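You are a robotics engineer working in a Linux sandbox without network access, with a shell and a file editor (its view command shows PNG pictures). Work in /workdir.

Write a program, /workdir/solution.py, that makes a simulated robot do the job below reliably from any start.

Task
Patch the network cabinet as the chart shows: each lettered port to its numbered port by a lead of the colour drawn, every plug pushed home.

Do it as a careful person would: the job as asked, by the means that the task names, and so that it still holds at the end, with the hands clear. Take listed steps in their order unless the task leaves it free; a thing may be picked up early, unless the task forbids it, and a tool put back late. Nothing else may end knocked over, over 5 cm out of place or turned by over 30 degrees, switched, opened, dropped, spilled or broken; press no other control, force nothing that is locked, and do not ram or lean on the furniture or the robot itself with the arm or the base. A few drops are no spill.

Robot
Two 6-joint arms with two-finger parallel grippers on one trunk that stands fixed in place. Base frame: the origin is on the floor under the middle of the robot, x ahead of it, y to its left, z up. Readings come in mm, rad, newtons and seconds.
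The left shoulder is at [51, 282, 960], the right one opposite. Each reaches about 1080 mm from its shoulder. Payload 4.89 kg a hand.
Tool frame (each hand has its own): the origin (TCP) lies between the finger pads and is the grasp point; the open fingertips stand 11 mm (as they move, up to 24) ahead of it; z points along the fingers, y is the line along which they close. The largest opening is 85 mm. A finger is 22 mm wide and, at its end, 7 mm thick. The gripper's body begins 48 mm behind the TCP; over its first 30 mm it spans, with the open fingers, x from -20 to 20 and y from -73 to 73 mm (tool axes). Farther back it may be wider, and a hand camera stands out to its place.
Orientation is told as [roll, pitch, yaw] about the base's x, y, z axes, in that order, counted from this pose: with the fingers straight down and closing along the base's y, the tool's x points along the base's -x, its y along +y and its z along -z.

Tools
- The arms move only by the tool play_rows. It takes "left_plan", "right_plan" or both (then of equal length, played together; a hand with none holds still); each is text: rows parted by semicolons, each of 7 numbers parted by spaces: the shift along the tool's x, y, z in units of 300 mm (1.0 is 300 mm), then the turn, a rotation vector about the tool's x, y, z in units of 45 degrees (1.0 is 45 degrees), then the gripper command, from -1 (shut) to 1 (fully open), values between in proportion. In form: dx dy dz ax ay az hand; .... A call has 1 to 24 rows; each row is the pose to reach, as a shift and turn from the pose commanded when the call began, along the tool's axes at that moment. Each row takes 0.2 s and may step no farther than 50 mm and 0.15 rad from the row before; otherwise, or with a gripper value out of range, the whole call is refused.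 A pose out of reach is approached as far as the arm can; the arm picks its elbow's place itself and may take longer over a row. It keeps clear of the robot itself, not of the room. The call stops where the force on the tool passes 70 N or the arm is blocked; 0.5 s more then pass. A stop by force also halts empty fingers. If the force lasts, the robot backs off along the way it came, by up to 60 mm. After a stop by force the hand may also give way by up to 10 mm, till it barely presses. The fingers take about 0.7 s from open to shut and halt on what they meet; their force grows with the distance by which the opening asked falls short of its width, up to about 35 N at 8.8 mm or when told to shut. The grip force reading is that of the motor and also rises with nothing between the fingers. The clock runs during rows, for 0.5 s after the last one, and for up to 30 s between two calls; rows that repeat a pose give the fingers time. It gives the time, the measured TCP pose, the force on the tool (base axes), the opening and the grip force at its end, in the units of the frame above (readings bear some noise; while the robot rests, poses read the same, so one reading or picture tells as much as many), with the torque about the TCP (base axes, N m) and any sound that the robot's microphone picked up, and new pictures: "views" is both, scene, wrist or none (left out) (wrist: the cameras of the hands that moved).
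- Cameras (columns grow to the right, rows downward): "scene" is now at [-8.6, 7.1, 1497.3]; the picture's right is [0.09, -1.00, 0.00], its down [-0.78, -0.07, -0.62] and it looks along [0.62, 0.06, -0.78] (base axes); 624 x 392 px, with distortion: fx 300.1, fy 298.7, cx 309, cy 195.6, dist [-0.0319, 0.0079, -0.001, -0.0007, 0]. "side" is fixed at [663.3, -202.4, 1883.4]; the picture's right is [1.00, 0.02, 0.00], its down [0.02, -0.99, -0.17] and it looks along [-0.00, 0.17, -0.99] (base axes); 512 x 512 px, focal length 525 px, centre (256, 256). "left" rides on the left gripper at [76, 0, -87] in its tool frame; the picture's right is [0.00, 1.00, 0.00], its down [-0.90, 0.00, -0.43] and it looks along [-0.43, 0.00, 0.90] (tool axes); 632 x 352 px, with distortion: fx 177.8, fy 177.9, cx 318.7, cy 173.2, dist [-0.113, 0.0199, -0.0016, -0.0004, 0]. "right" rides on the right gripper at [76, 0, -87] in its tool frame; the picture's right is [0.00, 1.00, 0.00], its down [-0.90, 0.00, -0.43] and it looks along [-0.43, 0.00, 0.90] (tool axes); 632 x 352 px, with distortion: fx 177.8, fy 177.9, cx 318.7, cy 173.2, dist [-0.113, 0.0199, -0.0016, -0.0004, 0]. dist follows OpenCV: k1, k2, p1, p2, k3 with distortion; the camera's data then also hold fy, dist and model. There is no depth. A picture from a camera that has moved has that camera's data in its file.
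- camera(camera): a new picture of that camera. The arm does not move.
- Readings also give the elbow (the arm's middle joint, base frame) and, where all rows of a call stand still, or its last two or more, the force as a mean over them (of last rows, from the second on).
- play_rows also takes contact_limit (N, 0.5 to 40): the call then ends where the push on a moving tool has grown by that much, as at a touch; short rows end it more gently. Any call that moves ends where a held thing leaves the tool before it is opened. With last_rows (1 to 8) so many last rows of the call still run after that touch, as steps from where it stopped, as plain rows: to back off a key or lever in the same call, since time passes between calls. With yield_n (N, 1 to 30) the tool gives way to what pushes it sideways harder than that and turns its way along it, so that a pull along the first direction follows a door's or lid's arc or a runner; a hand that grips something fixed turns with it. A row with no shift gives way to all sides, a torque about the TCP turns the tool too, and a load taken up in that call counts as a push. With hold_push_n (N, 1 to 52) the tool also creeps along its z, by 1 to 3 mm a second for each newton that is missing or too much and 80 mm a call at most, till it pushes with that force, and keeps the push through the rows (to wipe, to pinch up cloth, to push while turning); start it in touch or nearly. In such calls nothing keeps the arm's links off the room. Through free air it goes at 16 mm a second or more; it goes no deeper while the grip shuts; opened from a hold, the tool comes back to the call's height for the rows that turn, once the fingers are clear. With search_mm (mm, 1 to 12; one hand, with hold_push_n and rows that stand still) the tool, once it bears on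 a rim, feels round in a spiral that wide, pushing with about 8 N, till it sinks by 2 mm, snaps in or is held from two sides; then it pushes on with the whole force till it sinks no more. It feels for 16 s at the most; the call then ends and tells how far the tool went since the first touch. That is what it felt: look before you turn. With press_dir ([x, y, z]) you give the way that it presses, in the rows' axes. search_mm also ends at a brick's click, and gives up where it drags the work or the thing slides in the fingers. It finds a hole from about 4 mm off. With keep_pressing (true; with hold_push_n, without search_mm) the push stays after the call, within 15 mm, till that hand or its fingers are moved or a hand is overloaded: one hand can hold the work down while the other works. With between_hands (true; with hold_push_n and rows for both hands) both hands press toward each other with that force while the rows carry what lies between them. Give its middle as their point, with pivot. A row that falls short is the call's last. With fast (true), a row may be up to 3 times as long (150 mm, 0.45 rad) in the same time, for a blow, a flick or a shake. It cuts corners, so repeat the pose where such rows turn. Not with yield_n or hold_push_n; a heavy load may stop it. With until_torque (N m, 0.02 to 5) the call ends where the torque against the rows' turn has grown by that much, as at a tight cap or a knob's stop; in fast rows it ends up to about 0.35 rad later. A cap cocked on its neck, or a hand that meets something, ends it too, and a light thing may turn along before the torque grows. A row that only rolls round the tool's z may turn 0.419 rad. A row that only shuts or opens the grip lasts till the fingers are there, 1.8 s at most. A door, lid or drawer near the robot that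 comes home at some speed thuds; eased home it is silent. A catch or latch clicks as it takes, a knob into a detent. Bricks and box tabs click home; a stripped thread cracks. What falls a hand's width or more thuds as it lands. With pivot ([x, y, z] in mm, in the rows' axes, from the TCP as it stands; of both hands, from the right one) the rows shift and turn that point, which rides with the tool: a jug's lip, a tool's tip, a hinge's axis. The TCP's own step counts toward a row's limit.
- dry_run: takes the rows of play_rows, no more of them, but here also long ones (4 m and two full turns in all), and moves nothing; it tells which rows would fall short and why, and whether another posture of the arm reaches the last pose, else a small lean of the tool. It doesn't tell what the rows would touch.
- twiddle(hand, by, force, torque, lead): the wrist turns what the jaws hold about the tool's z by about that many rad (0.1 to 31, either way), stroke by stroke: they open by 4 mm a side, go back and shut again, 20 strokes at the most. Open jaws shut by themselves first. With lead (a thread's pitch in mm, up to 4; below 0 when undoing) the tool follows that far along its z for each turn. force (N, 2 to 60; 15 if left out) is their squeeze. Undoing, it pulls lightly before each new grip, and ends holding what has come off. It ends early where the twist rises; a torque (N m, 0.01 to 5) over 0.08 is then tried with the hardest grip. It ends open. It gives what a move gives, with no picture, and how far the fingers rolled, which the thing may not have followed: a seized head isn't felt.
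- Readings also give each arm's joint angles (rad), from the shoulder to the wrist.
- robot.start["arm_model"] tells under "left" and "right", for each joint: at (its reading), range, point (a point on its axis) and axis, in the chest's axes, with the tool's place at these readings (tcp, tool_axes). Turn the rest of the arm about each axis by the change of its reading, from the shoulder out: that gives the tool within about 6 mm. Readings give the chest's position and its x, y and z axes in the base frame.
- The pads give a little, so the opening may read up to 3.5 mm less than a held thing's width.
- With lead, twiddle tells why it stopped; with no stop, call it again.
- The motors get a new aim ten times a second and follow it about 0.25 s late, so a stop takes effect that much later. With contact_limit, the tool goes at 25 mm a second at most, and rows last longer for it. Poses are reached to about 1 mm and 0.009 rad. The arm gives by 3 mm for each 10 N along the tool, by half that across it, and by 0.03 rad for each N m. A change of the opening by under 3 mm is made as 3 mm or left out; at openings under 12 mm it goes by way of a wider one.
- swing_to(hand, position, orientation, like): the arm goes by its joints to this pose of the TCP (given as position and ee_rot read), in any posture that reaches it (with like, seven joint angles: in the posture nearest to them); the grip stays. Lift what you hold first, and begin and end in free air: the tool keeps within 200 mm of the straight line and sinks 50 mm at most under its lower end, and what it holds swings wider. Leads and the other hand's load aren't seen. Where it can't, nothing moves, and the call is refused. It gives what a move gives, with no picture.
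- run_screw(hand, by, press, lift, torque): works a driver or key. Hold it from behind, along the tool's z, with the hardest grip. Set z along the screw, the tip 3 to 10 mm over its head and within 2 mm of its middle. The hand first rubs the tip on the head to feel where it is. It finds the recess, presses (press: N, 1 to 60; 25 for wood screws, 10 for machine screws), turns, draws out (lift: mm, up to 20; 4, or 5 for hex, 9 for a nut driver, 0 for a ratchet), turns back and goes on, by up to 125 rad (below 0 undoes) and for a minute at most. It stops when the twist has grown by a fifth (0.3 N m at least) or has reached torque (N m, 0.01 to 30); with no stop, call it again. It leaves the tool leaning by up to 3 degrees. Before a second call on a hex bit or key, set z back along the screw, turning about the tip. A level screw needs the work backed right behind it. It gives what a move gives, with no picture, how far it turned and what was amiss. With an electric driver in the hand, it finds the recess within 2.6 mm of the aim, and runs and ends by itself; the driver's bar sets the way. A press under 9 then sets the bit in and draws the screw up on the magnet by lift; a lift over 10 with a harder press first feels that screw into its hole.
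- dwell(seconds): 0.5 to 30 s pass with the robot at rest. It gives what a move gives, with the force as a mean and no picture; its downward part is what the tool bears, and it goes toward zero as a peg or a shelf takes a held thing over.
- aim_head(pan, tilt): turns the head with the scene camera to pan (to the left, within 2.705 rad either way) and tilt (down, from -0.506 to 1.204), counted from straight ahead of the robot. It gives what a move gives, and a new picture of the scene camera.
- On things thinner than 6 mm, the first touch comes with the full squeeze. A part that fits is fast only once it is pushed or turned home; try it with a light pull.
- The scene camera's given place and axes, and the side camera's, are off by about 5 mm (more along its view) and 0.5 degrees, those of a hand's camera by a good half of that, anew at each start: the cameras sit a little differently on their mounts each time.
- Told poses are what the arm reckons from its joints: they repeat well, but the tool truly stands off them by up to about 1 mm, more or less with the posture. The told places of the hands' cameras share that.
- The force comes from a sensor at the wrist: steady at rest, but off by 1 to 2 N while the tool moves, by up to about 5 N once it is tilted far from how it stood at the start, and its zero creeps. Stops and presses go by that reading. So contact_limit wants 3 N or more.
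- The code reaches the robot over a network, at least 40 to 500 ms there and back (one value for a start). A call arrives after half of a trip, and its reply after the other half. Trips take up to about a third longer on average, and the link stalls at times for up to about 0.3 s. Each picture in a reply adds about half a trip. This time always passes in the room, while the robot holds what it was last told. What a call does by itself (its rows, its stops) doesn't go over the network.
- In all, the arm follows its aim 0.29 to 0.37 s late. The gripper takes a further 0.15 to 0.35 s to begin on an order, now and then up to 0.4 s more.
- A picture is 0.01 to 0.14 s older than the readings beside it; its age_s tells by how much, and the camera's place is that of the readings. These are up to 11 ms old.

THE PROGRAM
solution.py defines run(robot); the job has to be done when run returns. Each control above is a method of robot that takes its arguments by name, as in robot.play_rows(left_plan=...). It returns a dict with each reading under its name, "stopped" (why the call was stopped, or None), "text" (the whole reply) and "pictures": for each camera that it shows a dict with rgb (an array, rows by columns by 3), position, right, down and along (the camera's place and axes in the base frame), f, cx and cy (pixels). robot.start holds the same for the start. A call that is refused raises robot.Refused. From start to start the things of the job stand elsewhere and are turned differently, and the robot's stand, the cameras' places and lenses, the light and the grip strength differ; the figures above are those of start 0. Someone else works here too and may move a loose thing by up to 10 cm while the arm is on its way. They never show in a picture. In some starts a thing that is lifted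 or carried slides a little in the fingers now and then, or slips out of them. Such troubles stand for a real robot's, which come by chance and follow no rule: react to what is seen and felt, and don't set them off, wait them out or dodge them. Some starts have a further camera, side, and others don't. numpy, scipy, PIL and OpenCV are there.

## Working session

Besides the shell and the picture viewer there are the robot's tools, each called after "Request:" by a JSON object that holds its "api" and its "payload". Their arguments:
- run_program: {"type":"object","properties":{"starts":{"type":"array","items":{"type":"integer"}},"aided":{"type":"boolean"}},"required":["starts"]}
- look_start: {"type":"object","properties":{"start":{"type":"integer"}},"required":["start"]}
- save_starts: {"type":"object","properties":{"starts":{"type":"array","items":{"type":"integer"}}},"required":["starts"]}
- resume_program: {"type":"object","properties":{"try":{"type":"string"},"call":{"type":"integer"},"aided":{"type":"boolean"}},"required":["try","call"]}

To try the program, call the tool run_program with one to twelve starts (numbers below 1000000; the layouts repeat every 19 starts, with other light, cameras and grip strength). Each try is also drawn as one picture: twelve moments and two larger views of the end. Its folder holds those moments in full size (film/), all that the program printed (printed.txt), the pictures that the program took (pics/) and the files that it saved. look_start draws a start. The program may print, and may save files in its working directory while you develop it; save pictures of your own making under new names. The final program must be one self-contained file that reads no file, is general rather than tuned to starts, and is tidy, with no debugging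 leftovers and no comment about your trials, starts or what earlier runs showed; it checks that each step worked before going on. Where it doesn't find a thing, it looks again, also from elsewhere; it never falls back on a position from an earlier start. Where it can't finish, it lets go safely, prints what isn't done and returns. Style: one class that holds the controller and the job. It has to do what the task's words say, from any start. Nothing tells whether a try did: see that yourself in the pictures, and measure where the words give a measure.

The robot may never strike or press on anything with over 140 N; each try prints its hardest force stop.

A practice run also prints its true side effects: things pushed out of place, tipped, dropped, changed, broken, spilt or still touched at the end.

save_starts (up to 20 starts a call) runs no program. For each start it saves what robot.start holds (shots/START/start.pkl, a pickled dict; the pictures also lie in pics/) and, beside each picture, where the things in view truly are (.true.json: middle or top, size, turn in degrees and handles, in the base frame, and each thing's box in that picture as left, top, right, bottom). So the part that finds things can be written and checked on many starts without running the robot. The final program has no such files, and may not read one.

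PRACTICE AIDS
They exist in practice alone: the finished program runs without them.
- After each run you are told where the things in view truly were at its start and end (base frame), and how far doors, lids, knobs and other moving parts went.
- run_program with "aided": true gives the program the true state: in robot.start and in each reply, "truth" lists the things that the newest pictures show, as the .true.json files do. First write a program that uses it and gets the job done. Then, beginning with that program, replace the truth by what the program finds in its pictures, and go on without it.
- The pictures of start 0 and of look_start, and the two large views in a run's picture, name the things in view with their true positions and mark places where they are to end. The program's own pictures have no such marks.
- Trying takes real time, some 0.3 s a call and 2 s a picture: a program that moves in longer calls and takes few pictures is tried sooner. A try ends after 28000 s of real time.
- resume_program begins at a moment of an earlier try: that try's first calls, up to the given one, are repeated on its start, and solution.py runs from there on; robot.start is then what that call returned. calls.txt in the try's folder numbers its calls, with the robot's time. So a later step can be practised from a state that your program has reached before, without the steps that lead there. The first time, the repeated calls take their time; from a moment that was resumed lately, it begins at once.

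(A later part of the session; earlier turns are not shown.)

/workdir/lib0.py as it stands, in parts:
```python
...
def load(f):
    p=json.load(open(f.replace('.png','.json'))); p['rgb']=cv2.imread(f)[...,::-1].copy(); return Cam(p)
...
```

```bash
cd /workdir && cat src/p3_cab.py src/p4_ports.py src/p5_plugs.py
```

```text
# ---------------------------------------------------------------- the cabinet

def find_cabinet(views, bench):
    """Rough (origin, heading) of the cabinet: a long blue top next to a higher white one."""
    across = np.linspace(-135, 135, 10)
    blue_top = grid([10, 30, 48], across, [SWITCH_BOX[1, 2]])
    white_top = grid([78, 112, 146], across, [PANEL_BOX[1, 2]])
    around = np.vstack([grid([-70], across[::2], [0]), grid([10, 30, 48], [-185, 185], [63]),
                        grid([80, 112, 146], [-180, 180], [123])])

    def score(origins, headings):
        total, seen = 0.0, 0.0
        for view in views:
            blue = cv2.GaussianBlur(ramp(view.masks[BLUE], 0.1, 0.5), (0, 0), 1.0)
            high, low = view.rgb.max(2), view.rgb.min(2)
            white = ramp(low / (high + 1), 0.7, 0.85) * ramp(high, 80, 130)
            black = ramp(high, 70, 50) * (1 - blue)
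            parts = []
            for image, points in ((blue, blue_top), (white, white_top), (blue, around)):
                pixels = project(view, placed(points - [30, 0, 63], origins, headings))
                weight = 1 - sample(black, pixels, 1.0)
                parts.append(((sample(image, pixels) * weight).sum(-1), weight.sum(-1)))
            total, seen = total + np.array(parts)[:, 0], seen + np.array(parts)[:, 1]
        blue, white, spill = total / (seen + 3)
        return blue * white - spill

    rows, columns = np.nonzero(cv2.blur(views[0].masks[BLUE], (5, 5)) > 0.4)
    middles = on_level(views[0], np.c_[columns, rows], bench + SWITCH_BOX[1, 2])
    middles = middles[(np.linalg.norm(middles[:, :2] - [700, 0], axis=1) < 500)]
    if not len(middles):
        return None
    middles = np.unique(np.round(middles / [15, 15, 1]), axis=0) * [15, 15, 1]
    headings = np.radians(np.arange(0, 360, 8.0))
    for _ in range(2):
        scores = score(middles, headings)
        i, j = np.unravel_index(scores.argmax(), scores.shape)
        good = scores[i, j] > 0.4
        weights = np.maximum(scores - scores[i, j] + 0.04, 0)
        middle, heading = middles[i], headings[j]
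        if len(headings) < 20:
            middle = weights.sum(1) @ middles / weights.sum()
            heading = weights.sum(0) @ headings / weights.sum()
        middles = middle + grid(np.arange(-24, 25, 4), np.arange(-24, 25, 4), [0])
        headings = heading + np.radians(np.arange(-8, 9, 2.0))
    return (middle - turn("z", heading) @ [30, 0, 63], wrap(heading)) if good else None

def spot_ports(view, cabinet, reach):
    """The open ports that show within reach of where they are expected, as {port: pixel}."""
    along, up = np.arange(-12, 12.1, 0.5), np.arange(-9, 9.1, 0.5)
    throat = -np.outer(ramp(abs(along), 7.4, 5.4), ramp(abs(up), 5.6, 3.6)).astype(np.float32)
    shifts = np.arange(-reach, reach + 0.1, 0.5)
    patch = grid([0], np.arange(-12 - reach, 12.1 + reach, 0.5), np.arange(-9 - reach, 9.1 + reach, 0.5))
    found = {}
    for row in (range(8), range(8, 16)):
        patches = sample(view.rgb[..., 2], project(view, in_base(cabinet, PORTS[row, None] + patch)))
        matches = np.array([cv2.matchTemplate(p.reshape(len(along) + len(shifts) - 1, -1), throat,
                                              cv2.TM_CCOEFF_NORMED) for p in patches])
        together = ndimage.maximum_filter(ramp(matches, 0.5, 0.8), (1, 7, 7)).sum(0)
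        common = np.unravel_index(cv2.blur(together, (7, 7)).argmax(), together.shape)
        near = np.hypot(*(np.indices(together.shape) - np.reshape(common, (2, 1, 1)))) < 9
        for port, match in zip(row, matches):
            i, j = np.unravel_index((match * near).argmax(), match.shape)
            if match[i, j] > 0.75 and 0 < min(i, j) and max(i, j) < len(shifts) - 1:
                fine = [(c - a) / (4 * (2 * b - a - c) + 1e-6)
                        for a, b, c in (match[i - 1:i + 2, j], match[i, j - 1:j + 2])]
                spot = PORTS[port] + [0, shifts[i] + fine[0], shifts[j] + fine[1]]
                found[port] = project(view, in_base(cabinet, spot))
    return found


def fit_cabinet(views, rough):
    """The cabinet's exact frame and the hand camera's true seat, from the ports; or None."""
    def frame(x):
        return x[:3], turn("z", x[3])

    def misses(x):
        return np.vstack([project(seated(view, x[4:]), in_base(frame(x), PORTS[list(spots)]))
                          - np.reshape(list(spots.values()), (-1, 2))
                          for view, spots in zip(views, seen)])

    best, most = None, 9 * len(views)
    for along in np.arange(-30, 31, 10):
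        x = np.r_[in_base(rough, [0, along, 0]), heading_of(rough[1][:, 0]), np.zeros(6)]
        for reach in (14, 6, 3):
            seen = [spot_ports(seated(view, x[4:]), frame(x), reach) for view in views]
            x = least_squares(lambda x: np.r_[misses(x).ravel() / 0.3, x[4:7] / 4, x[7:] / 0.005], x,
                              loss="soft_l1", x_scale=np.r_[1, 1, 1, 0.005, 1, 1, 1, [0.005] * 3],
                              max_nfev=25).x
        matched = np.sum(np.linalg.norm(misses(x), axis=1) < 1)
        if matched > most and all(any(port in spots for spots in seen) for port in (0, 7)):
            best, most = (frame(x), x[4:]), matched
    return best


# ---------------------------------------------------------------- plugs and cables

def behind_cabinet(view, cabinet, points, margin=3.0):
    eye, points = in_frame(cabinet, view.position), in_frame(cabinet, points)
    hidden = np.zeros(points.shape[:-1], bool)
    for box in (SWITCH_BOX, PANEL_BOX):
        shares = np.array([(side - eye) / (points - eye + 1e-9) for side in box + [[-margin], [margin]]])
        hidden |= shares.min(0).max(-1) < np.minimum(shares.max(0).min(-1), 1)
    return hidden


def find_plugs(view, cabinet, colour):
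    """The plugs of a colour that lie on the bench in a picture: a thick boot with a pale nose."""
    level = cabinet[0][2] + PLUG_BOX[1, 2]
    steps = np.arange(-330, 331, 2.0)
    floor = grid(view.position[0] + steps, view.position[1] + steps, [level + 2])
    mask, coloured = view.masks[colour], view.masks.max(0)
    thick = sample(mask, project(view, floor)) * ~behind_cabinet(view, cabinet, floor)
    thick = cv2.GaussianBlur(thick.reshape(len(steps), -1), (0, 0), 2.0)
    headings = np.radians(np.arange(0, 360, 10.0))
    parts = (grid([-9, -3, 3, 8], [-4, 0, 4], [3]), grid([16, 19, 22], [-2.5, 2.5], [4]),
             grid([-16, -20], [0], [1]), grid([-14, -4, 6, 16, 26], [-15, 15], [2]))
    plugs = []
    for column, row in peaks(thick, 7, 0.5).astype(int)[:40]:
        origins = floor[row * len(steps) + column] + grid(*[np.arange(-6, 7, 2.0)] * 2, [-2])
        boot, nose, relief, beside = (project(view, placed(part, origins, headings)) for part in parts)
        score = (sample(mask, boot).mean(-1) ** 2 * sample(view.pale * (1 - mask), nose).mean(-1) ** 0.5
                 * (0.5 + 0.5 * sample(mask, relief).mean(-1)) * (1 - sample(coloured, beside).mean(-1) ** 1.5))
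        i, j = np.unravel_index(score.argmax(), score.shape)
        if score[i, j] > 0.35:
            plugs.append(SimpleNamespace(
                colour=colour, pose=(origins[i], turn("z", headings[j])), view=view, score=score[i, j],
                weight=score[i, j] * (view.position[2] - level) / np.sum((origins[i] - view.position) ** 2)))
    return distinct(plugs)


def distinct(plugs):
    """The plugs without repeats, each as it was best seen."""
    kept = []
    for plug in sorted(plugs, key=lambda plug: -plug.weight):
        if all(np.linalg.norm(other.pose[0] - plug.pose[0]) > 13 for other in kept):
            kept.append(plug)
    return kept


def outside(view, pose, points, pixels):
    """How far each pixel lies outside the outline of a convex part of a plug."""
    outline = project(view, in_base(pose, points))
    outline = outline[cv2.convexHull(outline.astype(np.float32), returnPoints=False)[:, 0]]
    edges = np.roll(outline, -1, 0) - outline
    normals = edges[:, ::-1] * [1, -1] / (np.linalg.norm(edges, axis=1, keepdims=True) + 1e-9)
    return (pixels @ normals.T - (outline * normals).sum(1)).max(1)


def plug_layers(view, pose, pixels, blur):
    """How much of each pixel the parts of a plug and their tops cover."""
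    boot, nose = corners(BOOT), corners(NOSE)
    parts = [[RELIEF], [boot, boot[1::2]], [nose, nose[1::2]]]
    distances = abs(in_frame(pose, view.position)[0] - np.array([2 * BOOT[0, 0], 0, 2 * BOOT[1, 0]]))
    layers = np.empty((0, len(pixels)))
    for i in np.argsort(-distances):
        covers = [0.5 - 0.5 * np.tanh(outside(view, pose, points, pixels) / blur) for points in parts[i]]
        layers = np.vstack([layers * (1 - covers[0]), covers])
    return layers.T


def plug_window(view, colour, pose, margin):
    """The pixels round a plug, the pairs of them that are compared, and their colour steps."""
    outline = project(view, in_base(pose, corners(PLUG_BOX)))
    size = view.pale.shape[::-1]
    low = np.clip(outline.min(0) - margin, 0, size).astype(int)
    high = np.clip(outline.max(0) + margin + 1, 0, size).astype(int)
    pixels = grid(np.arange(low[0], high[0]), np.arange(low[1], high[1]), [0])[:, :2].astype(int)
    foreign = cv2.dilate(np.delete(view.masks, colour, 0).max(0), np.ones((3, 3)))
    pixels = pixels[(outside(view, pose, corners(PLUG_BOX), pixels) < margin)
                    & (foreign[pixels[:, 1], pixels[:, 0]] < 0.6)]
    index = np.full(np.add(size, 2), -1)
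    index[tuple(pixels.T)] = np.arange(len(pixels))
    pairs = np.vstack([np.c_[np.arange(len(pixels)), index[tuple((pixels + step).T)]] for step in ((2, 0), (0, 2))])
    pairs = pairs[pairs[:, 1] >= 0]
    rgb = view.rgb[pixels[:, 1], pixels[:, 0]]
    steps = rgb[pairs[:, 0]] - rgb[pairs[:, 1]]
    return view, pixels, pairs, steps / np.sqrt(np.sum(steps ** 2) / (steps.size + 1) + 1)


def fit_plug(views, colour, pose, freedom):
    """The pose, within about freedom of the given one, whose edges best fit the pictures."""
    def misses(x):
        parts = [x[:6] / np.array(freedom), x[6:]]
        for view, pixels, pairs, steps in windows:
            layers = plug_layers(view, nudged(pose, x), pixels, np.exp(x[6]))
            edges = layers[pairs[:, 0]] - layers[pairs[:, 1]]
            paints = np.linalg.solve(edges.T @ edges + 1e-2 * np.eye(edges.shape[1]), edges.T @ steps)
            parts.append((steps - edges @ paints).ravel())
        return np.concatenate(parts)

    x = np.r_[np.zeros(6), 0.7]
    for margin in (5, 2):
        windows = [plug_window(view, colour, nudged(pose, x), margin) for view in views]
        fit = least_squares(misses, x, loss="soft_l1", x_scale=[1, 1, 1, 0.05, 0.05, 0.05, 0.3], max_nfev=12, ftol=1e-4)
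        x = fit.x
    return nudged(pose, x), np.mean(fit.fun[7:] ** 2) if len(fit.fun) > 100 else 1.0


def crowding(plug, along):
    """The share of the fingers' places, so far along a plug, that cables or other plugs take up."""
    places = grid(along + np.linspace(-12, 12, 9), [-20, -17, -14, -11, 11, 14, 17, 20], [0])
    pixels = project(plug.view, in_base(plug.pose, places))
    pixels = pixels[outside(plug.view, plug.pose, corners(PLUG_BOX), pixels) > 1.5]
    return sample(plug.view.masks.max(0), pixels).sum() / max(len(pixels), 1)


def follow_cable(view, cabinet, colour, start, ends):
    """Follow a cable from the plug at start.

    Gives how smoothly it runs on into each of the plugs at ends (0 is perfect, less is worse), how
    well it shows at all, and the side of the plug (1 left, -1 right) that it curls back on.
    """
    level = cabinet[0][2] + 4

    def tail(pose):
        near, far = on_level(view, project(view, in_base(pose, [[-14, 0, 0], [-24, 0, 0]])), level)
        return far, heading_of(far - near)

    tint = view.tints[colour]
    ridge = ramp(tint - cv2.medianBlur((tint * 100 + 128).astype(np.uint8), 31) / 100 + 1.28, 0.04, 0.25)
    ridge = ridge * ramp(view.masks[colour] - np.delete(view.masks, colour, 0).max(0), -0.5, -0.1)
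    place, first = tail(start)
    places, angles, scores = place[None], np.array([first]), np.zeros(1)
    tails = [tail(pose) for pose in ends]
    arrivals = np.full(len(ends), -np.inf)
    bends = np.array([-0.45, -0.25, -0.1, 0, 0.1, 0.25, 0.45])
    for step in range(95):
        angles = (angles[:, None] + bends).ravel()
        places = np.repeat(places, len(bends), 0) + 4 * np.c_[np.cos(angles), np.sin(angles), 0 * angles]
        seen = np.where(behind_cabinet(view, cabinet, places), 0.3, sample(ridge, project(view, places), 0.5))
        scores = (scores[:, None] - 3 * bends ** 2).ravel() + seen - 1
        order = np.argsort(-scores)
        cells = np.round(np.c_[places[:, :2] / 2.5, angles / 0.2]).astype(np.int64) @ [1 << 32, 1 << 16, 1]
        keep = order[np.sort(np.unique(cells[order], return_index=True)[1])[:1500]]
        places, angles, scores = places[keep], angles[keep], scores[keep]
        if step == 55:
            showing, side = scores[0], np.sign(first - angles[0])
        if step >= 55:
            for i, (place, angle) in enumerate(tails):
                miss = np.sum((places - place) ** 2, 1) / 16 + 4 * wrap(angles - angle - np.pi) ** 2
                arrivals[i] = max(arrivals[i], np.max(scores - miss))
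    return arrivals, showing, side
```

```bash
cd /workdir && cat src/p6_arm.py src/p9_job.py ex.py dl.py; ls runs | head -50
```

```text
# ---------------------------------------------------------------- the arm

def arm_pose(model, joints):
    """The tool's place and axes in the chest's frame, and their derivatives by the joints."""
    place, axes, pivots = np.zeros(3), np.eye(3), []
    for point, axis, change in zip(model.point, model.axis, joints - model.at):
        pivots.append((place + axes @ point, axes @ axis))
        spin = cv2.Rodrigues(axis * change)[0]
        place, axes = place + axes @ (point - spin @ point), axes @ spin
    tcp = place + axes @ model.tcp
    points, directions = np.array(pivots).transpose(1, 2, 0)
    jacobian = np.vstack([np.cross(directions, tcp[:, None] - points, axis=0), 200 * directions])
    return tcp, axes @ model.tool_axes, jacobian


def solve_arm(model, joints, position, axes):
    """Joint angles for a tool pose, going on from the given ones; None if out of easy reach."""
    for _ in range(40):
        tcp, reached, jacobian = arm_pose(model, joints)
        error = np.r_[position - model.chest - tcp, 200 * cv2.Rodrigues(axes @ reached.T)[0][:, 0]]
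        if np.linalg.norm(error) < 0.5:
            joints = np.r_[joints[:-1], wrap(joints[-1])]
            inside = np.all((joints >= model.low) & (joints <= model.high))
            return joints if inside else None
        step = jacobian.T @ np.linalg.solve(jacobian @ jacobian.T + 25 * np.eye(6), error)
        joints = joints + step * min(1.0, 0.5 / np.abs(step).max())
        joints[ELBOW] = max(joints[ELBOW], 0.1)
    return None


def make_arm_model(start, hand):
    told = {key: np.array(value, float) for key, value in start["arm_model"][hand].items()}
    margin = np.where(told["range"][:, 0] < told["range"][:, 1], 0.06, 0.0)
    low, high = told["range"][:, 0] + margin, told["range"][:, 1] - margin
    low[ELBOW] = 0.2
    return SimpleNamespace(at=told["at"], point=told["point"], axis=told["axis"], tcp=told["tcp"],
                           tool_axes=told["tool_axes"].T, low=low, high=high,
                           chest=np.array(start["chest position"], float))


def tool_heading(pose):
    """The tool's heading, unwrapped so that it stays within the wrist's turning range."""
    position, axes = pose
    outward = heading_of(position - RIGHT_BASE) - 0.17
    return outward + wrap(heading_of(np.cross(axes[:, 1], UP)) - outward)


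def between(start, end, share):
    """A pose on the way from one to another, turning the way that the wrist can."""
    first, last = tool_heading(start), tool_heading(end)
    near, far = turn("z", -first) @ start[1], turn("z", -last) @ end[1]
    lean = near @ cv2.Rodrigues(share * cv2.Rodrigues(near.T @ far)[0])[0]
    return start[0] + share * (end[0] - start[0]), turn("z", first + share * (last - first)) @ lean


def path_rows(waypoints, step):
    """Poses along the waypoints, each within a row's limits of the one before."""
    poses = []
    for start, end in zip(waypoints, waypoints[1:]):
        swing = np.linalg.norm(cv2.Rodrigues(start[1].T @ between(start, end, 0.1)[1])[0]) * 10
        count = int(np.ceil(max(np.linalg.norm(end[0] - start[0]) / step, swing / 0.14, 1)))
        poses += [between(start, end, (i + 1) / count) for i in range(count)]
    return poses

def hand_points(pose):
    """Points on the outside of the nearly shut hand and its camera, in the base frame."""
    points = [grid([-thick, 0, thick], np.linspace(-wide, wide, 5), [depth]) for depth, thick, wide in HAND_SHAPE]
    return in_base(pose, np.vstack(points + [CAMERA_SEAT + grid([-20, 20], [-45, 0, 45], [0, -25])]))


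def gap_to_cabinet(cabinet, points):
    local = in_frame(cabinet, points)
    return min(np.linalg.norm(local - np.clip(local, *box), axis=1).min() for box in (SWITCH_BOX, PANEL_BOX))



# ---------------------------------------------------------------- the controller and the job

class Patcher:
    def __init__(self, robot):
        self.robot = robot
        self.reading = robot.start
        self.arm = make_arm_model(robot.start, "right")
        self.aim = {hand: self.pose(hand) for hand in ("left", "right")}
        self.opening = {"left": 85.0, "right": 85.0}
        self.mount = np.zeros(6)

    def pose(self, hand="right"):
        angles = self.reading[hand + "_ee_rot"]
        return np.array(self.reading[hand + "_position"], float), turn("xyz", angles) @ TOOL_DOWN

    def play(self, poses, hand="right", **options):
        """Play one call's rows and keep track of the commanded pose."""
        position, axes = self.aim[hand]
        rows = [[*(p - position) @ axes / 300, *Rotation.from_matrix(axes.T @ a).as_rotvec() / (np.pi / 4),
                 self.opening[hand] / 42.5 - 1] for p, a in poses]
        plan = ";".join(" ".join(f"{value:.5f}" for value in row) for row in rows)
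        self.reading = self.robot.play_rows(**{hand + "_plan": plan}, **options)
        measured, asked = self.pose(hand), poses[-1]
        if self.reading["stopped"] or np.linalg.norm(measured[0] - asked[0]) > 15:
            self.aim[hand] = measured
        else:
            self.aim[hand] = between(asked, measured, 0.4)
        return not self.reading["stopped"]

    def move(self, *waypoints, step=48.0, hand="right", **options):
        poses = path_rows([self.aim[hand], *waypoints], step)
        return all(self.play(poses[first:first + 24], hand, **options) for first in range(0, len(poses), 24))

    def set_opening(self, width):
        self.opening["right"] = width
        self.play([self.aim["right"]])

    def look(self):
        return make_view(self.robot.camera(camera="right")["pictures"]["right"], self.mount)

    def reaches(self, *poses):
        return all(solve_arm(self.arm, self.arm.at, *pose) is not None for pose in poses)

    def travel(self, target, height=190.0, **options):
        """Go to a pose, by way of a safe height unless the straight way is clear of the cabinet."""
        start = self.aim["right"]
        straight = np.vstack([hand_points(pose) for pose in path_rows([start, target], 20)])
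        if gap_to_cabinet(self.cabinet, straight) > 15 and straight[:, 2].min() > self.cabinet[0][2] + 110:
            return self.move(target, **options)
        over = [raised(pose, max(self.cabinet[0][2] + height - pose[0][2], 0)) for pose in (start, target)]
        return self.move(*over, target, **options)

    def viewpoint(self, point, distance, heading=None):
        """A tool pose from which the hand's camera looks at a point as steeply as the arm allows."""
        for lean in np.arange(0, 1.0, 0.1):
            axes = tool_axes(heading_of(point - RIGHT_BASE) if heading is None else heading, lean)
            pose = point - axes @ (CAMERA_SEAT + [0, 0, distance]), axes
            if self.reaches(pose):
                return pose
        return None

    def locate_cabinet(self):
        pictures = self.robot.start["pictures"]
        origin, heading = find_cabinet([make_view(pictures[name]) for name in ("scene", "right", "left")],
                                       USUAL_BENCH_HEIGHT)
        self.cabinet = origin, turn("z", heading)
        views = []
        for camera, skew, lean in (([-150, 0, 190], 0, 0.1), ([-170, -70, 135], 0.5, 0.55),
                                   ([-170, 0, 125], 0, 0.6), ([-170, 70, 135], -0.5, 0.55)):
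            axes = tool_axes(heading + skew, lean)
            pose = in_base(self.cabinet, camera) - axes @ CAMERA_SEAT, axes
            self.move(pose) if views else self.travel(pose)
            views.append(self.look())
        self.cabinet, self.mount = fit_cabinet(views, self.cabinet)

    def survey(self, spots):
        plugs = []
        for spot in spots:
            self.travel(self.viewpoint(in_base(self.cabinet, [*spot, 0]), 310))
            plugs += find_plugs(self.look(), self.cabinet)
        return distinct(plugs)

    def grasps(self, plug):
        """Ways to grip a plug, the best first, as (tool pose, whether it can go into a port so)."""
        heading = heading_of(plug.pose[1][:, 0])
        pitch = np.arcsin(plug.pose[1][2, 0])
        ways = [(abs(lean - 0.15) + 2 * abs(roll) + 0.3 * reverse, reverse, lean, roll)
                for reverse in (0, 1) for lean in np.arange(-0.6, 0.8, 0.15) for roll in np.arange(-0.4, 0.41, 0.1)]
        for _, reverse, lean, roll in sorted(ways):
            axes = tool_axes(heading + reverse * np.pi, lean, roll)
            sag = 11 * abs(np.sin(lean)) + 20 * abs(np.sin(roll))
            tips = in_base(plug.pose, [GRIP_POINT[0], 0, 0]) - axes[:, 2] * (sag - 5) / -axes[2, 2]
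            pose = tips - FINGERTIP * axes[:, 2], axes
            above = nudged(pose, [0, 0, -60])
            if (gap_to_cabinet(self.cabinet, np.vstack([hand_points(pose), hand_points(above)])) > 5
                    and self.reaches(pose, above)):
                return pose, not reverse and abs(roll) < 0.01 and -0.03 < lean - pitch < 0.35
        return None, False

    def port_pose(self, port, shift):
        """The tool pose that puts the held plug's tip at a port's mouth, plus a shift."""
        axes = self.cabinet[1] @ self.held[1].T
        boot = in_base(self.cabinet, PORTS[port] + shift - [NOSE[1, 0], 0, 0])
        return boot - axes @ self.held[0], axes

def run(robot):
    import pickle
    np.set_printoptions(precision=2,suppress=True,linewidth=200)
    L=open('log.txt','w')
    def log(*a): print(*a,file=L,flush=True)
    j=Patcher(robot)
    p,a=j.pose('left'); j.move((np.r_[p[:2],1250],a),(np.array([420,420,1350.]),a),hand='left')
    j.locate_cabinet(); cab=j.cabinet; log(cab,j.mount); pickle.dump((cab,j.mount),open('cab.pkl','wb'))
    d=cab[0]+cab[1]@[-100,0,100]-[0,0,1497]; robot.aim_head(pan=heading_of(d),tilt=np.arctan2(-d[2],np.hypot(*d[:2])))
    def state(tag):
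        r=j.reading; log(tag,'t',r['t'],'stop',r['stopped'],'heard',r.get('heard'),'w',r['right_gripper_width'],'F',np.array(r['right_force'])@cab[1],'tcp',in_frame(cab,j.pose()[0]))
    def take(plug):
        j.opening['right']=NARROW
        pose,direct=j.grasps(plug); above=nudged(pose,[0,0,-60])
        side=max((nudged(above,[0,s*90,-25]) for s in (1,-1)),key=lambda q:gap_to_cabinet(cab,hand_points(q)))
        j.travel(side); v1=j.look(); j.move(above); v2=j.look()
        near=min((p for p in find_plugs(v2,cab)+find_plugs(v1,cab) if p.colour==plug.colour),key=lambda p:np.linalg.norm(p.pose[0]-plug.pose[0]))
        fit,res=fit_plug([v1,v2],plug.colour,near.pose,[5,5,3,.3,.2,.3]); e=Rotation.from_matrix(cab[1].T@fit[1]).as_euler('xyz')
        log('fit',in_frame(cab,fit[0]),e,res)
        if abs(e[1])<0.07 and fit[0][2]-cab[0][2]<8.5: fit=(np.r_[fit[0][:2],cab[0][2]+6],turn('z',heading_of(fit[1][:,0])))
        plug.pose=fit; pose,direct=j.grasps(plug)
        j.move(nudged(pose,[0,0,-20])); j.move(pose,contact_limit=6); state('down')
        j.set_opening(0); state('shut'); T=j.pose(); 
        x=T[1].T@fit[1][:,0]; j.held=in_frame(T,fit[0])*[1,0,1],turn('y',-np.arctan2(x[2],x[0]))@np.diag([1,1,1.])
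        j.held=j.held[0],np.array([[x[0],0,-x[2]],[0,1,0],[x[2],0,x[0]]])/np.hypot(x[0],x[2]); j.held[1][1,1]=1
        log('held',j.held[0],x); inhand(plug)
    def inhand(plug):
        v=j.look(); T=j.pose(); P=(in_base(T,j.held[0]),T[1]@j.held[1])
        f,res=fit_plug([v],plug.colour,P,[3,1,3,.001,.2,.001]); log('inhand',in_frame(P,f[0]),cv2.Rodrigues(P[1].T@f[1])[0].ravel(),round(res,2))
    def insert(port,plug):
        j.move(j.port_pose(port,[-6,0,0])); inhand(plug); state('pre')
        j.move(j.port_pose(port,[7,0,0]),contact_limit=5,step=4); state('in')
        def depth(): return in_frame(cab,in_base(j.pose(),j.held[0]+j.held[1][:,0]*25))-PORTS[port]
        log('tip',depth()); pd=j.held[1][:,0].tolist()
        if depth()[0]<4:
            j.play([j.aim['right']]*2,hold_push_n=12,search_mm=4,press_dir=pd); j.aim['right']=j.pose(); state('search'); log('tip',depth())
        for f in (15,20,25,30,35):
            j.play([j.pose()]*5 if 0 else [j.aim['right']]*5,hold_push_n=f,press_dir=pd); j.aim['right']=j.pose(); state('push%d'%f); log('tip',depth())
            if j.reading.get('heard'): break
        j.set_opening(24); state('open'); j.move(raised(j.pose(),100)); state('up')
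    plugs=[p for p in j.survey([(0,260)]) if p.score>0.7]
    for n,(colour,lo,hi,side) in enumerate(((RED,3,12,-1),(GREEN,4,11,-1),(BLUE,2,8,1))):
        if n: j.opening['right']=WIDE; plugs=[p for p in j.survey([(0,260)]) if p.score>0.7]
        cs=sorted([p for p in plugs if p.colour==colour and in_frame(cab,p.pose[0])[1]>60],key=lambda p:in_frame(cab,p.pose[0])[0])[:2]
        plug=max(cs,key=lambda p:-side*in_frame(cab,p.pose[0])[0]); log('LEAD',colour,[in_frame(cab,p.pose[0]) for p in cs])
        take(plug)
        j.move(raised(j.aim['right'],370)); robot.camera(camera='scene')
        j.move(j.port_pose(lo,[-70,side*60,340])); robot.camera(camera='scene'); robot.camera(camera='right')
        j.move(j.port_pose(lo,[-70,side*60,170]),step=25); robot.camera(camera='scene'); robot.camera(camera='right')
        j.move(j.port_pose(lo,[-20,side*60,0]),step=25); robot.camera(camera='scene')
        insert(lo,plug)
        j.opening['right']=WIDE; j.travel(j.viewpoint(in_base(cab,[-100,PORTS[lo][1]+side*50,0]),240,heading_of(cab[1][:,0])))
        cs=[p for p in find_plugs(j.look(),cab) if p.colour==colour]; log('mates',[(in_frame(cab,p.pose[0]),round(heading_of(cab[1].T@p.pose[1][:,0]),2),round(p.score,2)) for p in cs])
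        cs=[p for p in cs if in_frame(cab,p.pose[0])[0]<-15 and p.score>0.5]
        if not cs: return
        plug=min(cs,key=lambda p:np.linalg.norm(in_frame(cab,p.pose[0])-[-70,PORTS[lo][1]+side*60,0]))
        take(plug)
        j.move(raised(j.aim['right'],130),j.port_pose(hi,[-20,0,45]),j.port_pose(hi,[-12,0,0])); 
        insert(hi,plug)
        j.opening['right']=WIDE; j.travel(j.viewpoint(in_base(cab,[-60,0,0]),260,heading_of(cab[1][:,0]))); j.look(); robot.camera(camera='scene')
import json,glob,pickle,cv2,numpy as np
def pic(f):
    p=json.load(open(f.replace('.png','.json'))); p['rgb']=cv2.imread(f)[...,::-1].copy(); return p
def survey(s):
    d=f'runs/006_start{s}'; fs=sorted(glob.glob(d+'/pics/*right.png'))[1:]
    return [pic(f) for f in fs], pickle.load(open(d+'/log.pkl','rb'))['cab']
S=[20,21,22,24,26,28,29,30,31,32,33,34]
def tile(ims,cols):
    h=max(i.shape[0] for i in ims);w=max(i.shape[1] for i in ims); rows=(len(ims)+cols-1)//cols
    M=np.zeros((rows*h,cols*w,3),np.uint8)
    for k,i in enumerate(ims):
        r,c=divmod(k,cols);M[r*h:r*h+i.shape[0],c*w:c*w+i.shape[1]]=i
    return M
def save(f,im): cv2.imwrite(f,np.clip(im,0,255).astype(np.uint8)[...,::-1])
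002_start0
003_start0
004_start0
005_start0
005_start19
005_start38
006_start20
006_start21
006_start22
006_start24
006_start26
006_start28
006_start29
006_start30
006_start31
006_start32
006_start33
006_start34
007_start22
007_start26
007_start33
007_start34
```

```bash
cd /workdir && ls runs/007_start22 runs/007_start22/film runs/007_start22/pics | head -100; cat runs/007_start22/log.txt | cut -c1-200 | head -70; cat mont.py crop.py t3.py
```

```text
runs/007_start22:
cab.pkl
calls.txt
film
film.png
log.txt
pics
printed.txt
solution.py

runs/007_start22/film:
00_0s.png
01_21s.png
02_32s.png
03_47s.png
04_71s.png
05_84s.png
06_95s.png
07_119s.png
08_140s.png
09_159s.png
10_184s.png
11_211s.png

runs/007_start22/pics:
000_left.json
000_left.png
000_right.json
000_right.png
000_scene.json
000_scene.png
000_side.json
000_side.png
004_right.json
004_right.png
006_right.json
006_right.png
008_right.json
008_right.png
011_right.json
011_right.png
012_scene.json
012_scene.png
014_right.json
014_right.png
017_right.json
017_right.png
019_right.json
019_right.png
024_right.json
024_right.png
026_scene.json
026_scene.png
028_scene.json
028_scene.png
029_right.json
029_right.png
031_scene.json
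031_scene.png
032_right.json
032_right.png
034_scene.json
034_scene.png
036_right.json
036_right.png
045_right.json
045_right.png
047_right.json
047_right.png
050_right.json
050_right.png
054_right.json
054_right.png
058_right.json
058_right.png
067_right.json
067_right.png
068_scene.json
068_scene.png
070_right.json
070_right.png
073_right.json
073_right.png
075_right.json
075_right.png
080_right.json
080_right.png
082_scene.json
082_scene.png
084_scene.json
084_scene.png
085_right.json
085_right.png
087_scene.json
087_scene.png
088_right.json
088_right.png
090_scene.json
090_scene.png
092_right.json
(array([658.29,  90.73, 743.86]), array([[-0.18, -0.98,  0.  ],
       [ 0.98, -0.18,  0.  ],
       [ 0.  ,  0.  ,  1.  ]])) [-0.37 -0.5  -5.21  0.    0.   -0.  ]
LEAD 0 [array([ 18.56, 225.88,   5.6 ]), array([ 61.83, 217.9 ,   5.6 ])]
fit [ 61.53 216.52   4.53] [ 0.01 -0.   -1.75] 0.18979387352498953
down t 25.0 stop None heard None w 25.9 F [-0.43 -0.12  0.5 ] tcp [ 62.78 223.71  26.24]
shut t 26.3 stop None heard None w 14.0 F [-0.38  0.17  1.  ] tcp [ 62.68 223.73  26.14]
held [-4.2  0.  21. ] [-0.99  0.    0.15]
inhand [-5.8   0.79  4.08] [-0.    0.01  0.  ] 0.3
inhand [ 0.05  0.79 -0.29] [-0.  0. -0.] 0.26
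pre t 38.3 stop None heard None w 14.0 F [-0.02 -0.1  -0.3 ] tcp [-38.06  15.45  54.84]
in t 40.5 stop stopped in row 4 (right hand): the force on the tool changed by as much as was asked; the commanded pose now lies on the row's line, as far along as the tool got heard None w 14.0 F [-0
tip [ 6.32 -0.72 -0.2 ]
push15 t 42.2 stop None heard None w 14.0 F [-9.41 -0.3   1.7 ] tcp [-20.35  14.42  55.04]
tip [11.8  -0.62 -0.33]
push20 t 44.0 stop None heard snap w 14.0 F [-20.57  -0.17   2.3 ] tcp [-17.82  14.36  55.24]
tip [14.19 -0.61 -0.35]
open t 46.1 stop None heard None w 24.1 F [-0.69  0.13  0.5 ] tcp [-17.82  14.36  55.24]
up t 47.5 stop None heard None w 24.1 F [-0.5  0.6 -0.4] tcp [-12.96  14.78 155.34]
mates [(array([-38.1 , -94.34,   5.6 ]), np.float64(-0.36), np.float64(1.0)), (array([  30.83, -216.87,    5.6 ]), np.float64(1.39), np.float64(1.0)), (array([  73.22, -218.59,    5.6 ]), np.float64(1
fit [-36.15 -96.48   4.42] [-0.01 -0.02 -0.44] 0.19963338613971765
down t 55.8 stop None heard None w 25.9 F [-0.03  0.92  0.6 ] tcp [-42.21 -93.1   26.54]
shut t 57.1 stop None heard None w 14.0 F [0.19 0.47 0.6 ] tcp [-42.18 -92.9   26.34]
held [-3.86 -0.   21.15] [-0.99 -0.    0.15]
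inhand [-0.02  0.99 -0.86] [-0.   -0.01  0.  ] 0.29
inhand [-1.14  0.81  0.56] [ 0.    0.   -0.01] 0.42
pre t 60.5 stop None heard None w 14.0 F [-0.18  0.13  0.3 ] tcp [ 26.44 -15.26 110.34]
in t 62.6 stop stopped in row 4 (right hand): the force on the tool changed by as much as was asked; the commanded pose now lies on the row's line, as far along as the tool got heard None w 14.0 F [-0
tip [ 5.62 -0.72 -0.13]
push15 t 64.3 stop None heard None w 14.0 F [-13.53  -0.56   1.4 ] tcp [ 42.67 -15.51 110.64]
tip [ 9.35 -0.57 -0.15]
push20 t 66.0 stop None heard snap w 14.0 F [-11.95   0.27   0.2 ] tcp [ 47.4  -15.77 110.64]
tip [14.09 -0.79 -0.15]
open t 68.0 stop None heard None w 24.1 F [-0.07  0.72  0.4 ] tcp [ 47.81 -15.74 110.64]
up t 69.3 stop None heard None w 24.1 F [-0.01  0.51  0.  ] tcp [ 51.45 -15.3  210.74]
LEAD 1 [array([105.3 , 238.84,   5.6 ]), array([144.07, 217.45,   5.6 ])]
fit [143.74 216.82   5.54] [ 0.01 -0.   -2.04] 0.18876945556146965
down t 82.0 stop None heard None w 25.9 F [-0.3   0.05  0.7 ] tcp [147.56 223.03  26.34]
shut t 83.6 stop None heard None w 14.0 F [-0.18  0.13  1.1 ] tcp [147.56 223.03  26.24]
held [-4.16 -0.   21.1 ] [-0.99  0.    0.15]
inhand [-2.51  0.58  1.98] [-0.   -0.01  0.  ] 0.39
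inhand [-0.12  1.13  0.35] [ 0.    0.01 -0.  ] 0.3
pre t 96.0 stop None heard None w 14.0 F [ 0.04  0.2  -0.2 ] tcp [-38.85 -15.32  55.04]
in t 98.0 stop stopped in row 4 (right hand): the force on the tool changed by as much as was asked; the commanded pose now lies on the row's line, as far along as the tool got heard None w 14.0 F [-1
tip [ 4.48 -0.68  0.  ]
push15 t 99.7 stop None heard None w 14.0 F [-11.77   0.14   1.1 ] tcp [-23.25 -16.16  55.74]
tip [ 8.82 -1.01  0.18]
push20 t 101.4 stop None heard snap w 14.0 F [-16.07   1.64   1.9 ] tcp [-18.47 -15.62  55.34]
tip [13.6  -0.42 -0.22]
open t 103.2 stop None heard None w 23.8 F [0.6 0.5 0.7] tcp [-18.84 -15.96  55.84]
up t 104.5 stop None heard None w 24.1 F [ 0.13  0.69 -0.1 ] tcp [-13.05 -14.89 155.24]
mates [(array([-154.69, -193.51,    5.6 ]), np.float64(1.21), np.float64(1.0)), (array([-112.51, -207.39,    5.6 ]), np.float64(1.21), np.float64(1.0)), (array([-193.  , -202.72,    5.6 ]), np.float64
fit [-112.93 -206.84    3.4 ] [-0.08 -0.05  1.22] 0.21152872220221366
down t 113.9 stop None heard None w 26.3 F [0.45 0.22 0.9 ] tcp [-112.21 -208.01   26.14]
shut t 115.2 stop None heard None w 14.0 F [0.43 0.12 0.8 ] tcp [-112.13 -208.13   25.94]
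held [-3.76  0.   19.6 ] [-0.99  0.   -0.14]
inhand [-8.39  1.12 12.08] [ 0.    0.14 -0.  ] 0.53
inhand [-3.06  0.18  3.95] [-0.   -0.05 -0.03] 0.62
pre t 119.8 stop None heard None w 14.0 F [0.05 0.3  0.6 ] tcp [ 32.23  15.6  109.54]
in t 121.6 stop stopped in row 4 (right hand): the force on the tool changed by as much as was asked; the commanded pose now lies on the row's line, as far along as the tool got heard None w 14.0 F [-
tip [ 3.37 -0.02  0.75]
search t 125.7 stop stopped in row 2 (right hand): it sank and bears again, or is held from two sides; the commanded pose is now the measured one heard None w 14.0 F [-0.92 -0.03  1.7 ] tcp [ 50.07  1
tip [10.22 -0.91  1.53]
push15 t 127.4 stop None heard None w 14.0 F [-14.04   2.69   5.1 ] tcp [ 50.87  14.1  112.54]
tip [10.75 -0.87  1.31]
push20 t 129.2 stop None heard None w 14.0 F [-19.84   2.13   5.7 ] tcp [ 51.36  14.01 112.54]
tip [11.18 -0.97  1.23]
push25 t 130.9 stop None heard None w 14.0 F [-24.92   3.27   6.3 ] tcp [ 51.54  13.87 112.84]
tip [11.23 -1.08  1.38]
push30 t 132.6 stop None heard None w 14.0 F [-29.74   6.91   8.  ] tcp [ 52.95  13.81 112.54]
import sys,cv2,numpy as np
def mont(files,out,cols,scale=1.0):
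    ims=[cv2.imread(f) for f in files]
    ims=[cv2.resize(i,None,fx=scale,fy=scale,interpolation=cv2.INTER_CUBIC if scale>1 else cv2.INTER_AREA) for i in ims]
    h=max(i.shape[0] for i in ims);w=max(i.shape[1] for i in ims)
    rows=(len(ims)+cols-1)//cols
    M=np.zeros((rows*h,cols*w,3),np.uint8)
    for k,i in enumerate(ims):
        r,c=divmod(k,cols);M[r*h:r*h+i.shape[0],c*w:c*w+i.shape[1]]=i
        cv2.putText(M,'/'.join(files[k].split('/')[-3::2]),(c*w+3,r*h+14),0,0.45,(0,255,255),1)
    cv2.imwrite(out,M)
if __name__=='__main__':
    mont(sys.argv[4:],sys.argv[1],int(sys.argv[2]),float(sys.argv[3]))
import sys,cv2,numpy as np
# crop.py out scale  file x0 y0 x1 y1 ...
out=sys.argv[1]; s=float(sys.argv[2]); a=sys.argv[3:]; ims=[]
for i in range(0,len(a),5):
    x0,y0,x1,y1=map(int,a[i+1:i+5]); im=cv2.imread(a[i])[y0:y1,x0:x1]
    ims.append(cv2.resize(im,None,fx=s,fy=s,interpolation=cv2.INTER_CUBIC))
w=max(i.shape[1] for i in ims)
cv2.imwrite(out,np.vstack([np.pad(i,((0,4),(0,w-i.shape[1]),(0,0))) for i in ims]))
from vis import *; from dl import *
import sys,time
np.set_printoptions(precision=1,suppress=True,linewidth=200)
R=pickle.load(open('fit.pkl','rb')); ALL={}
for s in S:
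    P,_=survey(s); cab,m=R[s]; V=[make_view(P[k],m) for k in (0,1,2,3,4,8)]; t=time.time(); ALL[s]=[]; out=[]
    for c in range(4):
        D=distinct(sum([find_plugs(v,cab,c) for v in V],[]))
        for p in D:
            o=[q for q in D if q is not p]; a,sh,side=follow_cable(p.view,cab,c,p.pose,[q.pose for q in o])
            q=o[int(a.argmax())]; rel=in_frame(p.pose,q.pose[0]); ok=a.max()>-15 and np.sign(rel[1])==side and abs(rel[1])<60
            if not ok or p.score<0.7 or np.sort(a)[-2]>a.max()-4: out.append(f'   {COLOURS[c]} {in_frame(cab,p.pose[0])[:2]} sc {p.score:.2f} show {sh:.1f} side {side} arr {np.sort(a)[::-1][:2]} rel {rel[:2]} crowd {crowding(p,-4):.2f}')
        ALL[s]+=[SimpleNamespace(colour=c,pose=p.pose,score=p.score) for p in D]
    print(s,len(ALL[s]),round(time.time()-t,1)); print('\n'.join(out))
pickle.dump(ALL,open('plugs.pkl','wb'))
```

View /workdir/start0/pics/000_scene.png

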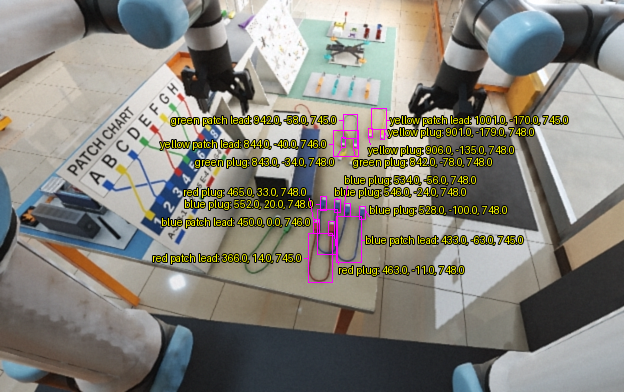

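```bash
cd /workdir && ls runs/007_start26/pics | grep png | tr '\n' ' '; python3 mont.py /tmp/m.png 2 1.2 runs/007_start22/pics/045_right.png runs/007_start22/pics/067_right.png runs/007_start22/pics/028_scene.png runs/007_start22/pics/031_scene.png runs/007_start22/pics/034_scene.png runs/007_start22/pics/068_scene.png
```

```text
000_left.png 000_right.png 000_scene.png 000_side.png 004_right.png 006_right.png 008_right.png 011_right.png 012_scene.png 014_right.png 017_right.png 019_right.png 024_right.png 026_scene.png 028_scene.png 029_right.png 031_scene.png 032_right.png 034_scene.png 036_right.png 049_right.png 052_right.png 054_right.png 059_right.png 062_right.png 072_right.png 073_scene.png 075_right.png 078_right.png 080_right.png 085_right.png 087_scene.png 089_scene.png 090_right.png 092_scene.png 093_right.png 095_scene.png 097_right.png 109_right.png 112_right.png 114_right.png 118_right.png 122_right.png 135_right.png 136_scene.png 138_right.png 140_right.png 142_right.png 147_right.png 149_scene.png 151_scene.png 152_right.png 154_scene.png 155_right.png 157_scene.png 159_right.png 171_right.png 174_right.png 176_right.png 180_right.png 183_right.png 194_right.png 195_scene.png 
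```

View /tmp/m.png

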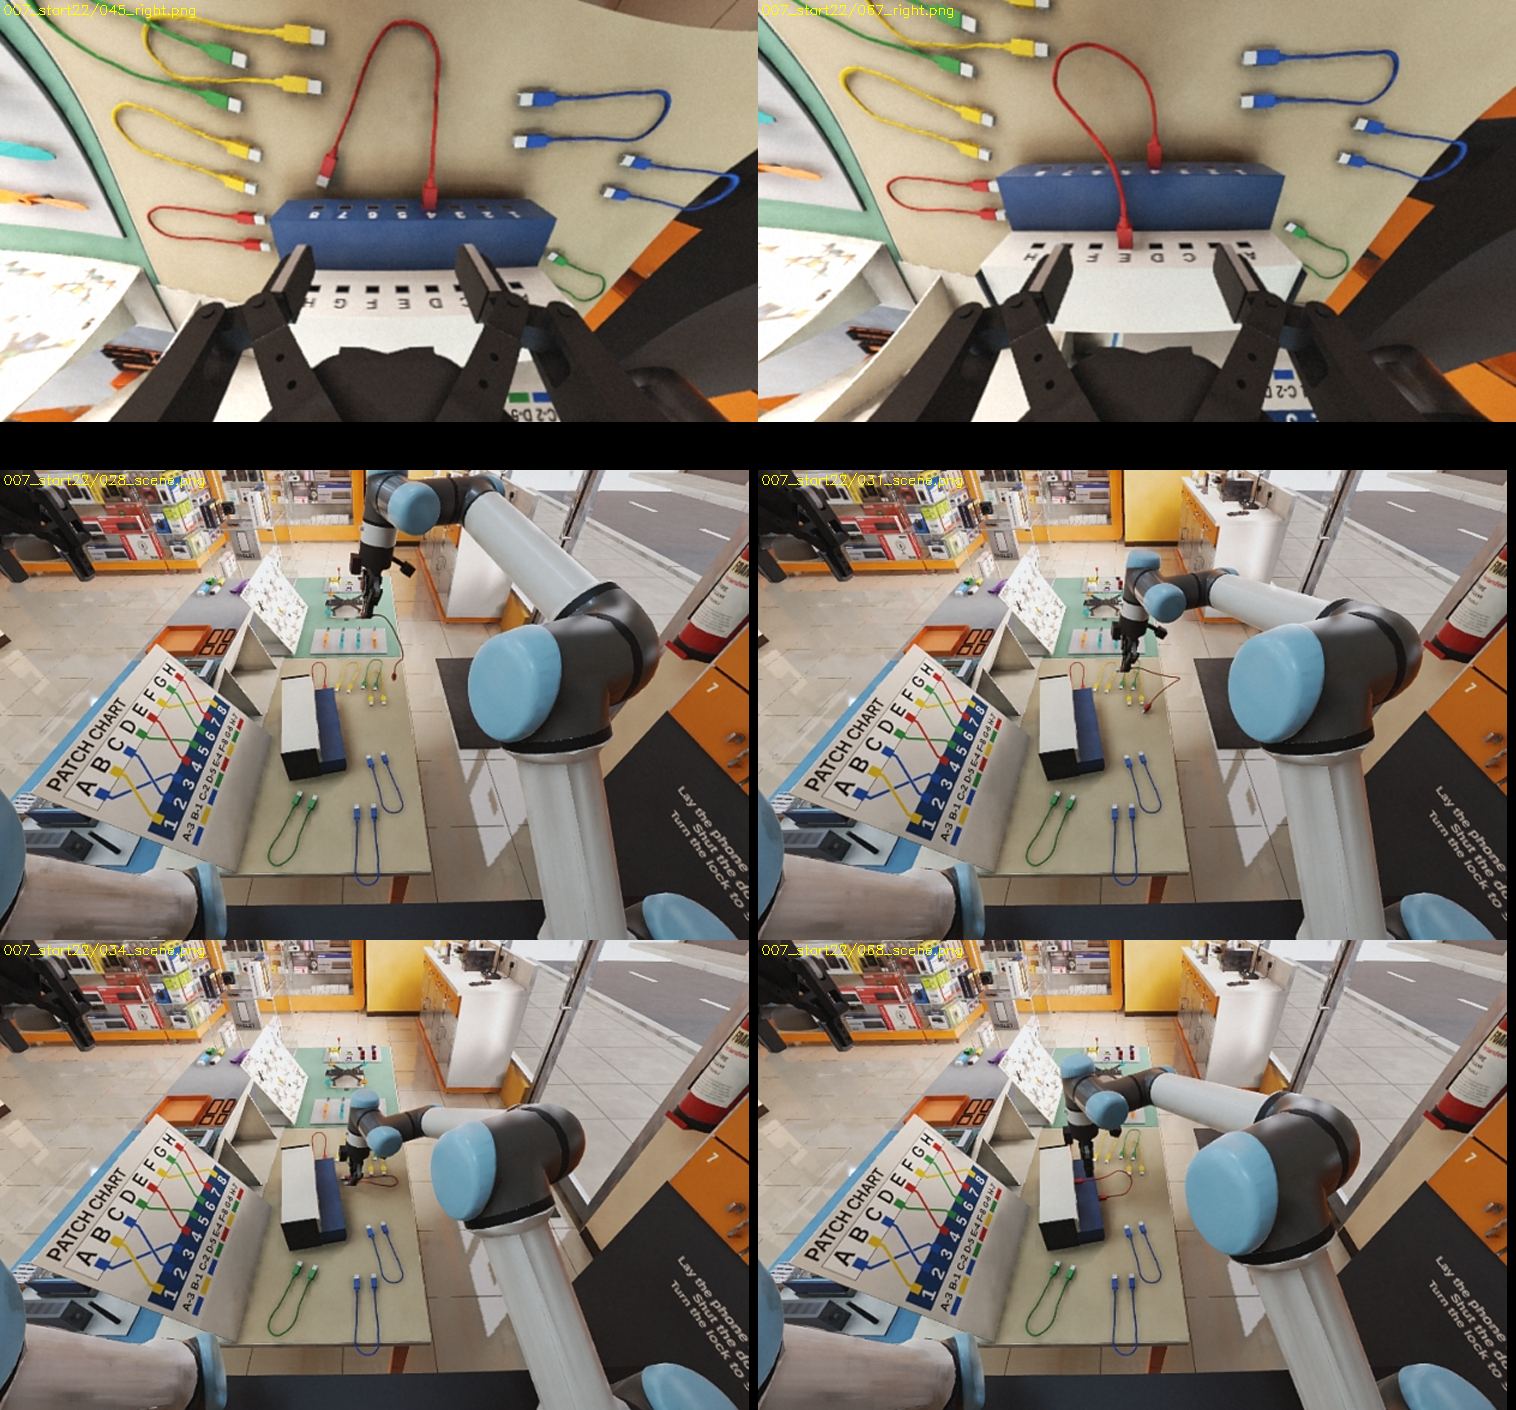

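```bash
cd /workdir && python3 - <<'E'
import json,glob
names=set()
for f in glob.glob('shots/*/pics/*.true.json'):
    d=json.load(open(f)); 
    for t in (d if isinstance(d,list) else d.get('things',[])): names.add(t['name'])
print(names)
print(json.dumps(d)[:600])
E
cat t9.py; cat t8.py; ls runs/006_start28/pics | grep png | tr '\n' ' '; cat runs/006_start28/solution.py | tail -25
```

```text
{'green patch lead', 'yellow plug', 'blue patch lead', 'green plug', 'red patch lead', 'blue plug', 'yellow patch lead', 'red plug'}
{"time_s": 0.0, "things": [{"name": "blue patch lead", "centre": [394.0, -149.0, 745.0], "corners": [[473.0, -137.0, 748.0], [454.0, -97.0, 748.0], [333.0, -153.0, 744.0], [346.0, -191.0, 744.0]], "top_z": 748.0, "box": [137, 62, 184, 122]}, {"name": "blue plug", "centre": [493.0, -128.0, 748.0], "size": [14.0, 12.0, 48.0], "yaw": -65.0, "tilt": 90, "foot_top_z": [742.0, 754.0], "box": [169, 119, 183, 137]}, {"name": "blue plug", "centre": [474.0, -88.0, 748.0], "size": [14.0, 12.0, 48.0], "yaw": -65.0, "tilt": 90, "foot_top_z": [742.0, 754.0], "box": [179, 112, 194, 129]}, {"name": "yellow pa
from final import *; from dl import *
np.set_printoptions(precision=2,suppress=True,linewidth=200)
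R=pickle.load(open('fit.pkl','rb')); ALL=pickle.load(open('plugs.pkl','rb'))
st=pickle.load(open('shots/0/start.pkl','rb')); m=st['arm_model']['right']
for i in range(7): print(m['at'][i],m['range'][i],m['point'][i],m['axis'][i])
print(m['tcp'])
for s in S:
    st=pickle.load(open(f'shots/{s%19}/start.pkl','rb')); j=Patcher(SimpleNamespace(start=st)); j.cabinet=cab=R[s][0]
    for p in ALL[s]:
        q=in_frame(cab,p.pose[0])
        if q[0]>300: continue
        pose,d=j.grasps(p)
        if not d:
            L=p.pose[1].T@pose[1][:,2] if pose else None
            print(s,COLOURS[p.colour],p.pose[0][:2].round(),q[:2].round(),round(np.degrees(heading_of(p.pose[1][:,0]))),L,'rev' if pose and (p.pose[1].T@pose[1])[0,0]>0 else '')
from vis import *; from dl import *
import sys
np.set_printoptions(precision=1,suppress=True,linewidth=200)
d=sys.argv[1]; cab,m=pickle.load(open(d+'/cab.pkl','rb'))
for f in sorted(glob.glob(d+'/pics/*right.png'))[5:]:
    v=make_view(pic(f),m); sp=spot_ports(v,cab,12)
    if len(sp)<5: continue
    def miss(x): return (project(v,in_base(nudged(cab,[x[0],x[1],0,0,0,x[2]/100]),PORTS[list(sp)]))-np.array(list(sp.values()))).ravel()
    r=least_squares(miss,np.zeros(3),loss='soft_l1',f_scale=0.3); print(f[-13:],len(sp),r.x,np.abs(r.fun).mean().round(2),in_frame(cab,v.position))
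000_left.png 000_right.png 000_scene.png 000_side.png 002_scene.png 003_right.png 004_right.png 005_right.png 007_right.png 008_right.png 011_right.png 012_right.png 013_right.png 014_right.png 016_right.png             if not self.play(poses[first:first + 24], hand, **options):
                return False
        return True
def run(robot):
    import pickle
    j=Patcher(robot); log={}
    V=[make_view(robot.start['pictures'][k]) for k in ('scene','right','left')]
    o,h=find_cabinet(V,745); Q=turn('z',h); log['cab']=(o,h)
    p,a=j.pose('left'); j.move((np.r_[p[:2],1250],a),(np.array([420,420,1350.]),a),hand='left')
    r=robot.aim_head(pan=0.6,tilt=0.75); print(read_chart(make_view(r['pictures']['scene']))==[(0,2,2),(1,0,3),(2,1,2),(3,4,1),(4,3,0),(5,7,3),(6,5,1),(7,6,0)])
    def cam(x,y,z,hd,lean):
        A=tool_axes(h+hd,lean); return o+Q@[x,y,z]-A@CAMERA_SEAT,A
    for x,y in ((-110,240),(100,240),(100,-240),(-110,-240),(-120,0)):
        for lean in np.arange(0,0.8,0.1):
            A=tool_axes(heading_of(o+Q@[x,y,0]-RIGHT_BASE),lean)
            P=(o+Q@[x,y,0]+A@CAMERA_SEAT*0-300*A[:,2]-A@CAMERA_SEAT,A)
            if solve_arm(j.arm,j.arm.at,*P) is not None: break
        print(x,y,round(lean,1),j.move(P,look=True),end='; ')
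    j.move(cam(-170,0,200,0,0.4))
    for c in ((-170,-70,130,0.5,0.55),(-170,0,120,0,0.6),(-170,70,130,-0.5,0.55),(-150,0,190,0,0.1)):
        j.move(cam(*c),look=True)
    j.opening['right']=14
    j.move(cam(-150,0,190,0,0.1),look=True)
    P=o+Q@[-100,0,0]; A=tool_axes(h)
    pickle.dump(log,open('log.pkl','wb'))
```

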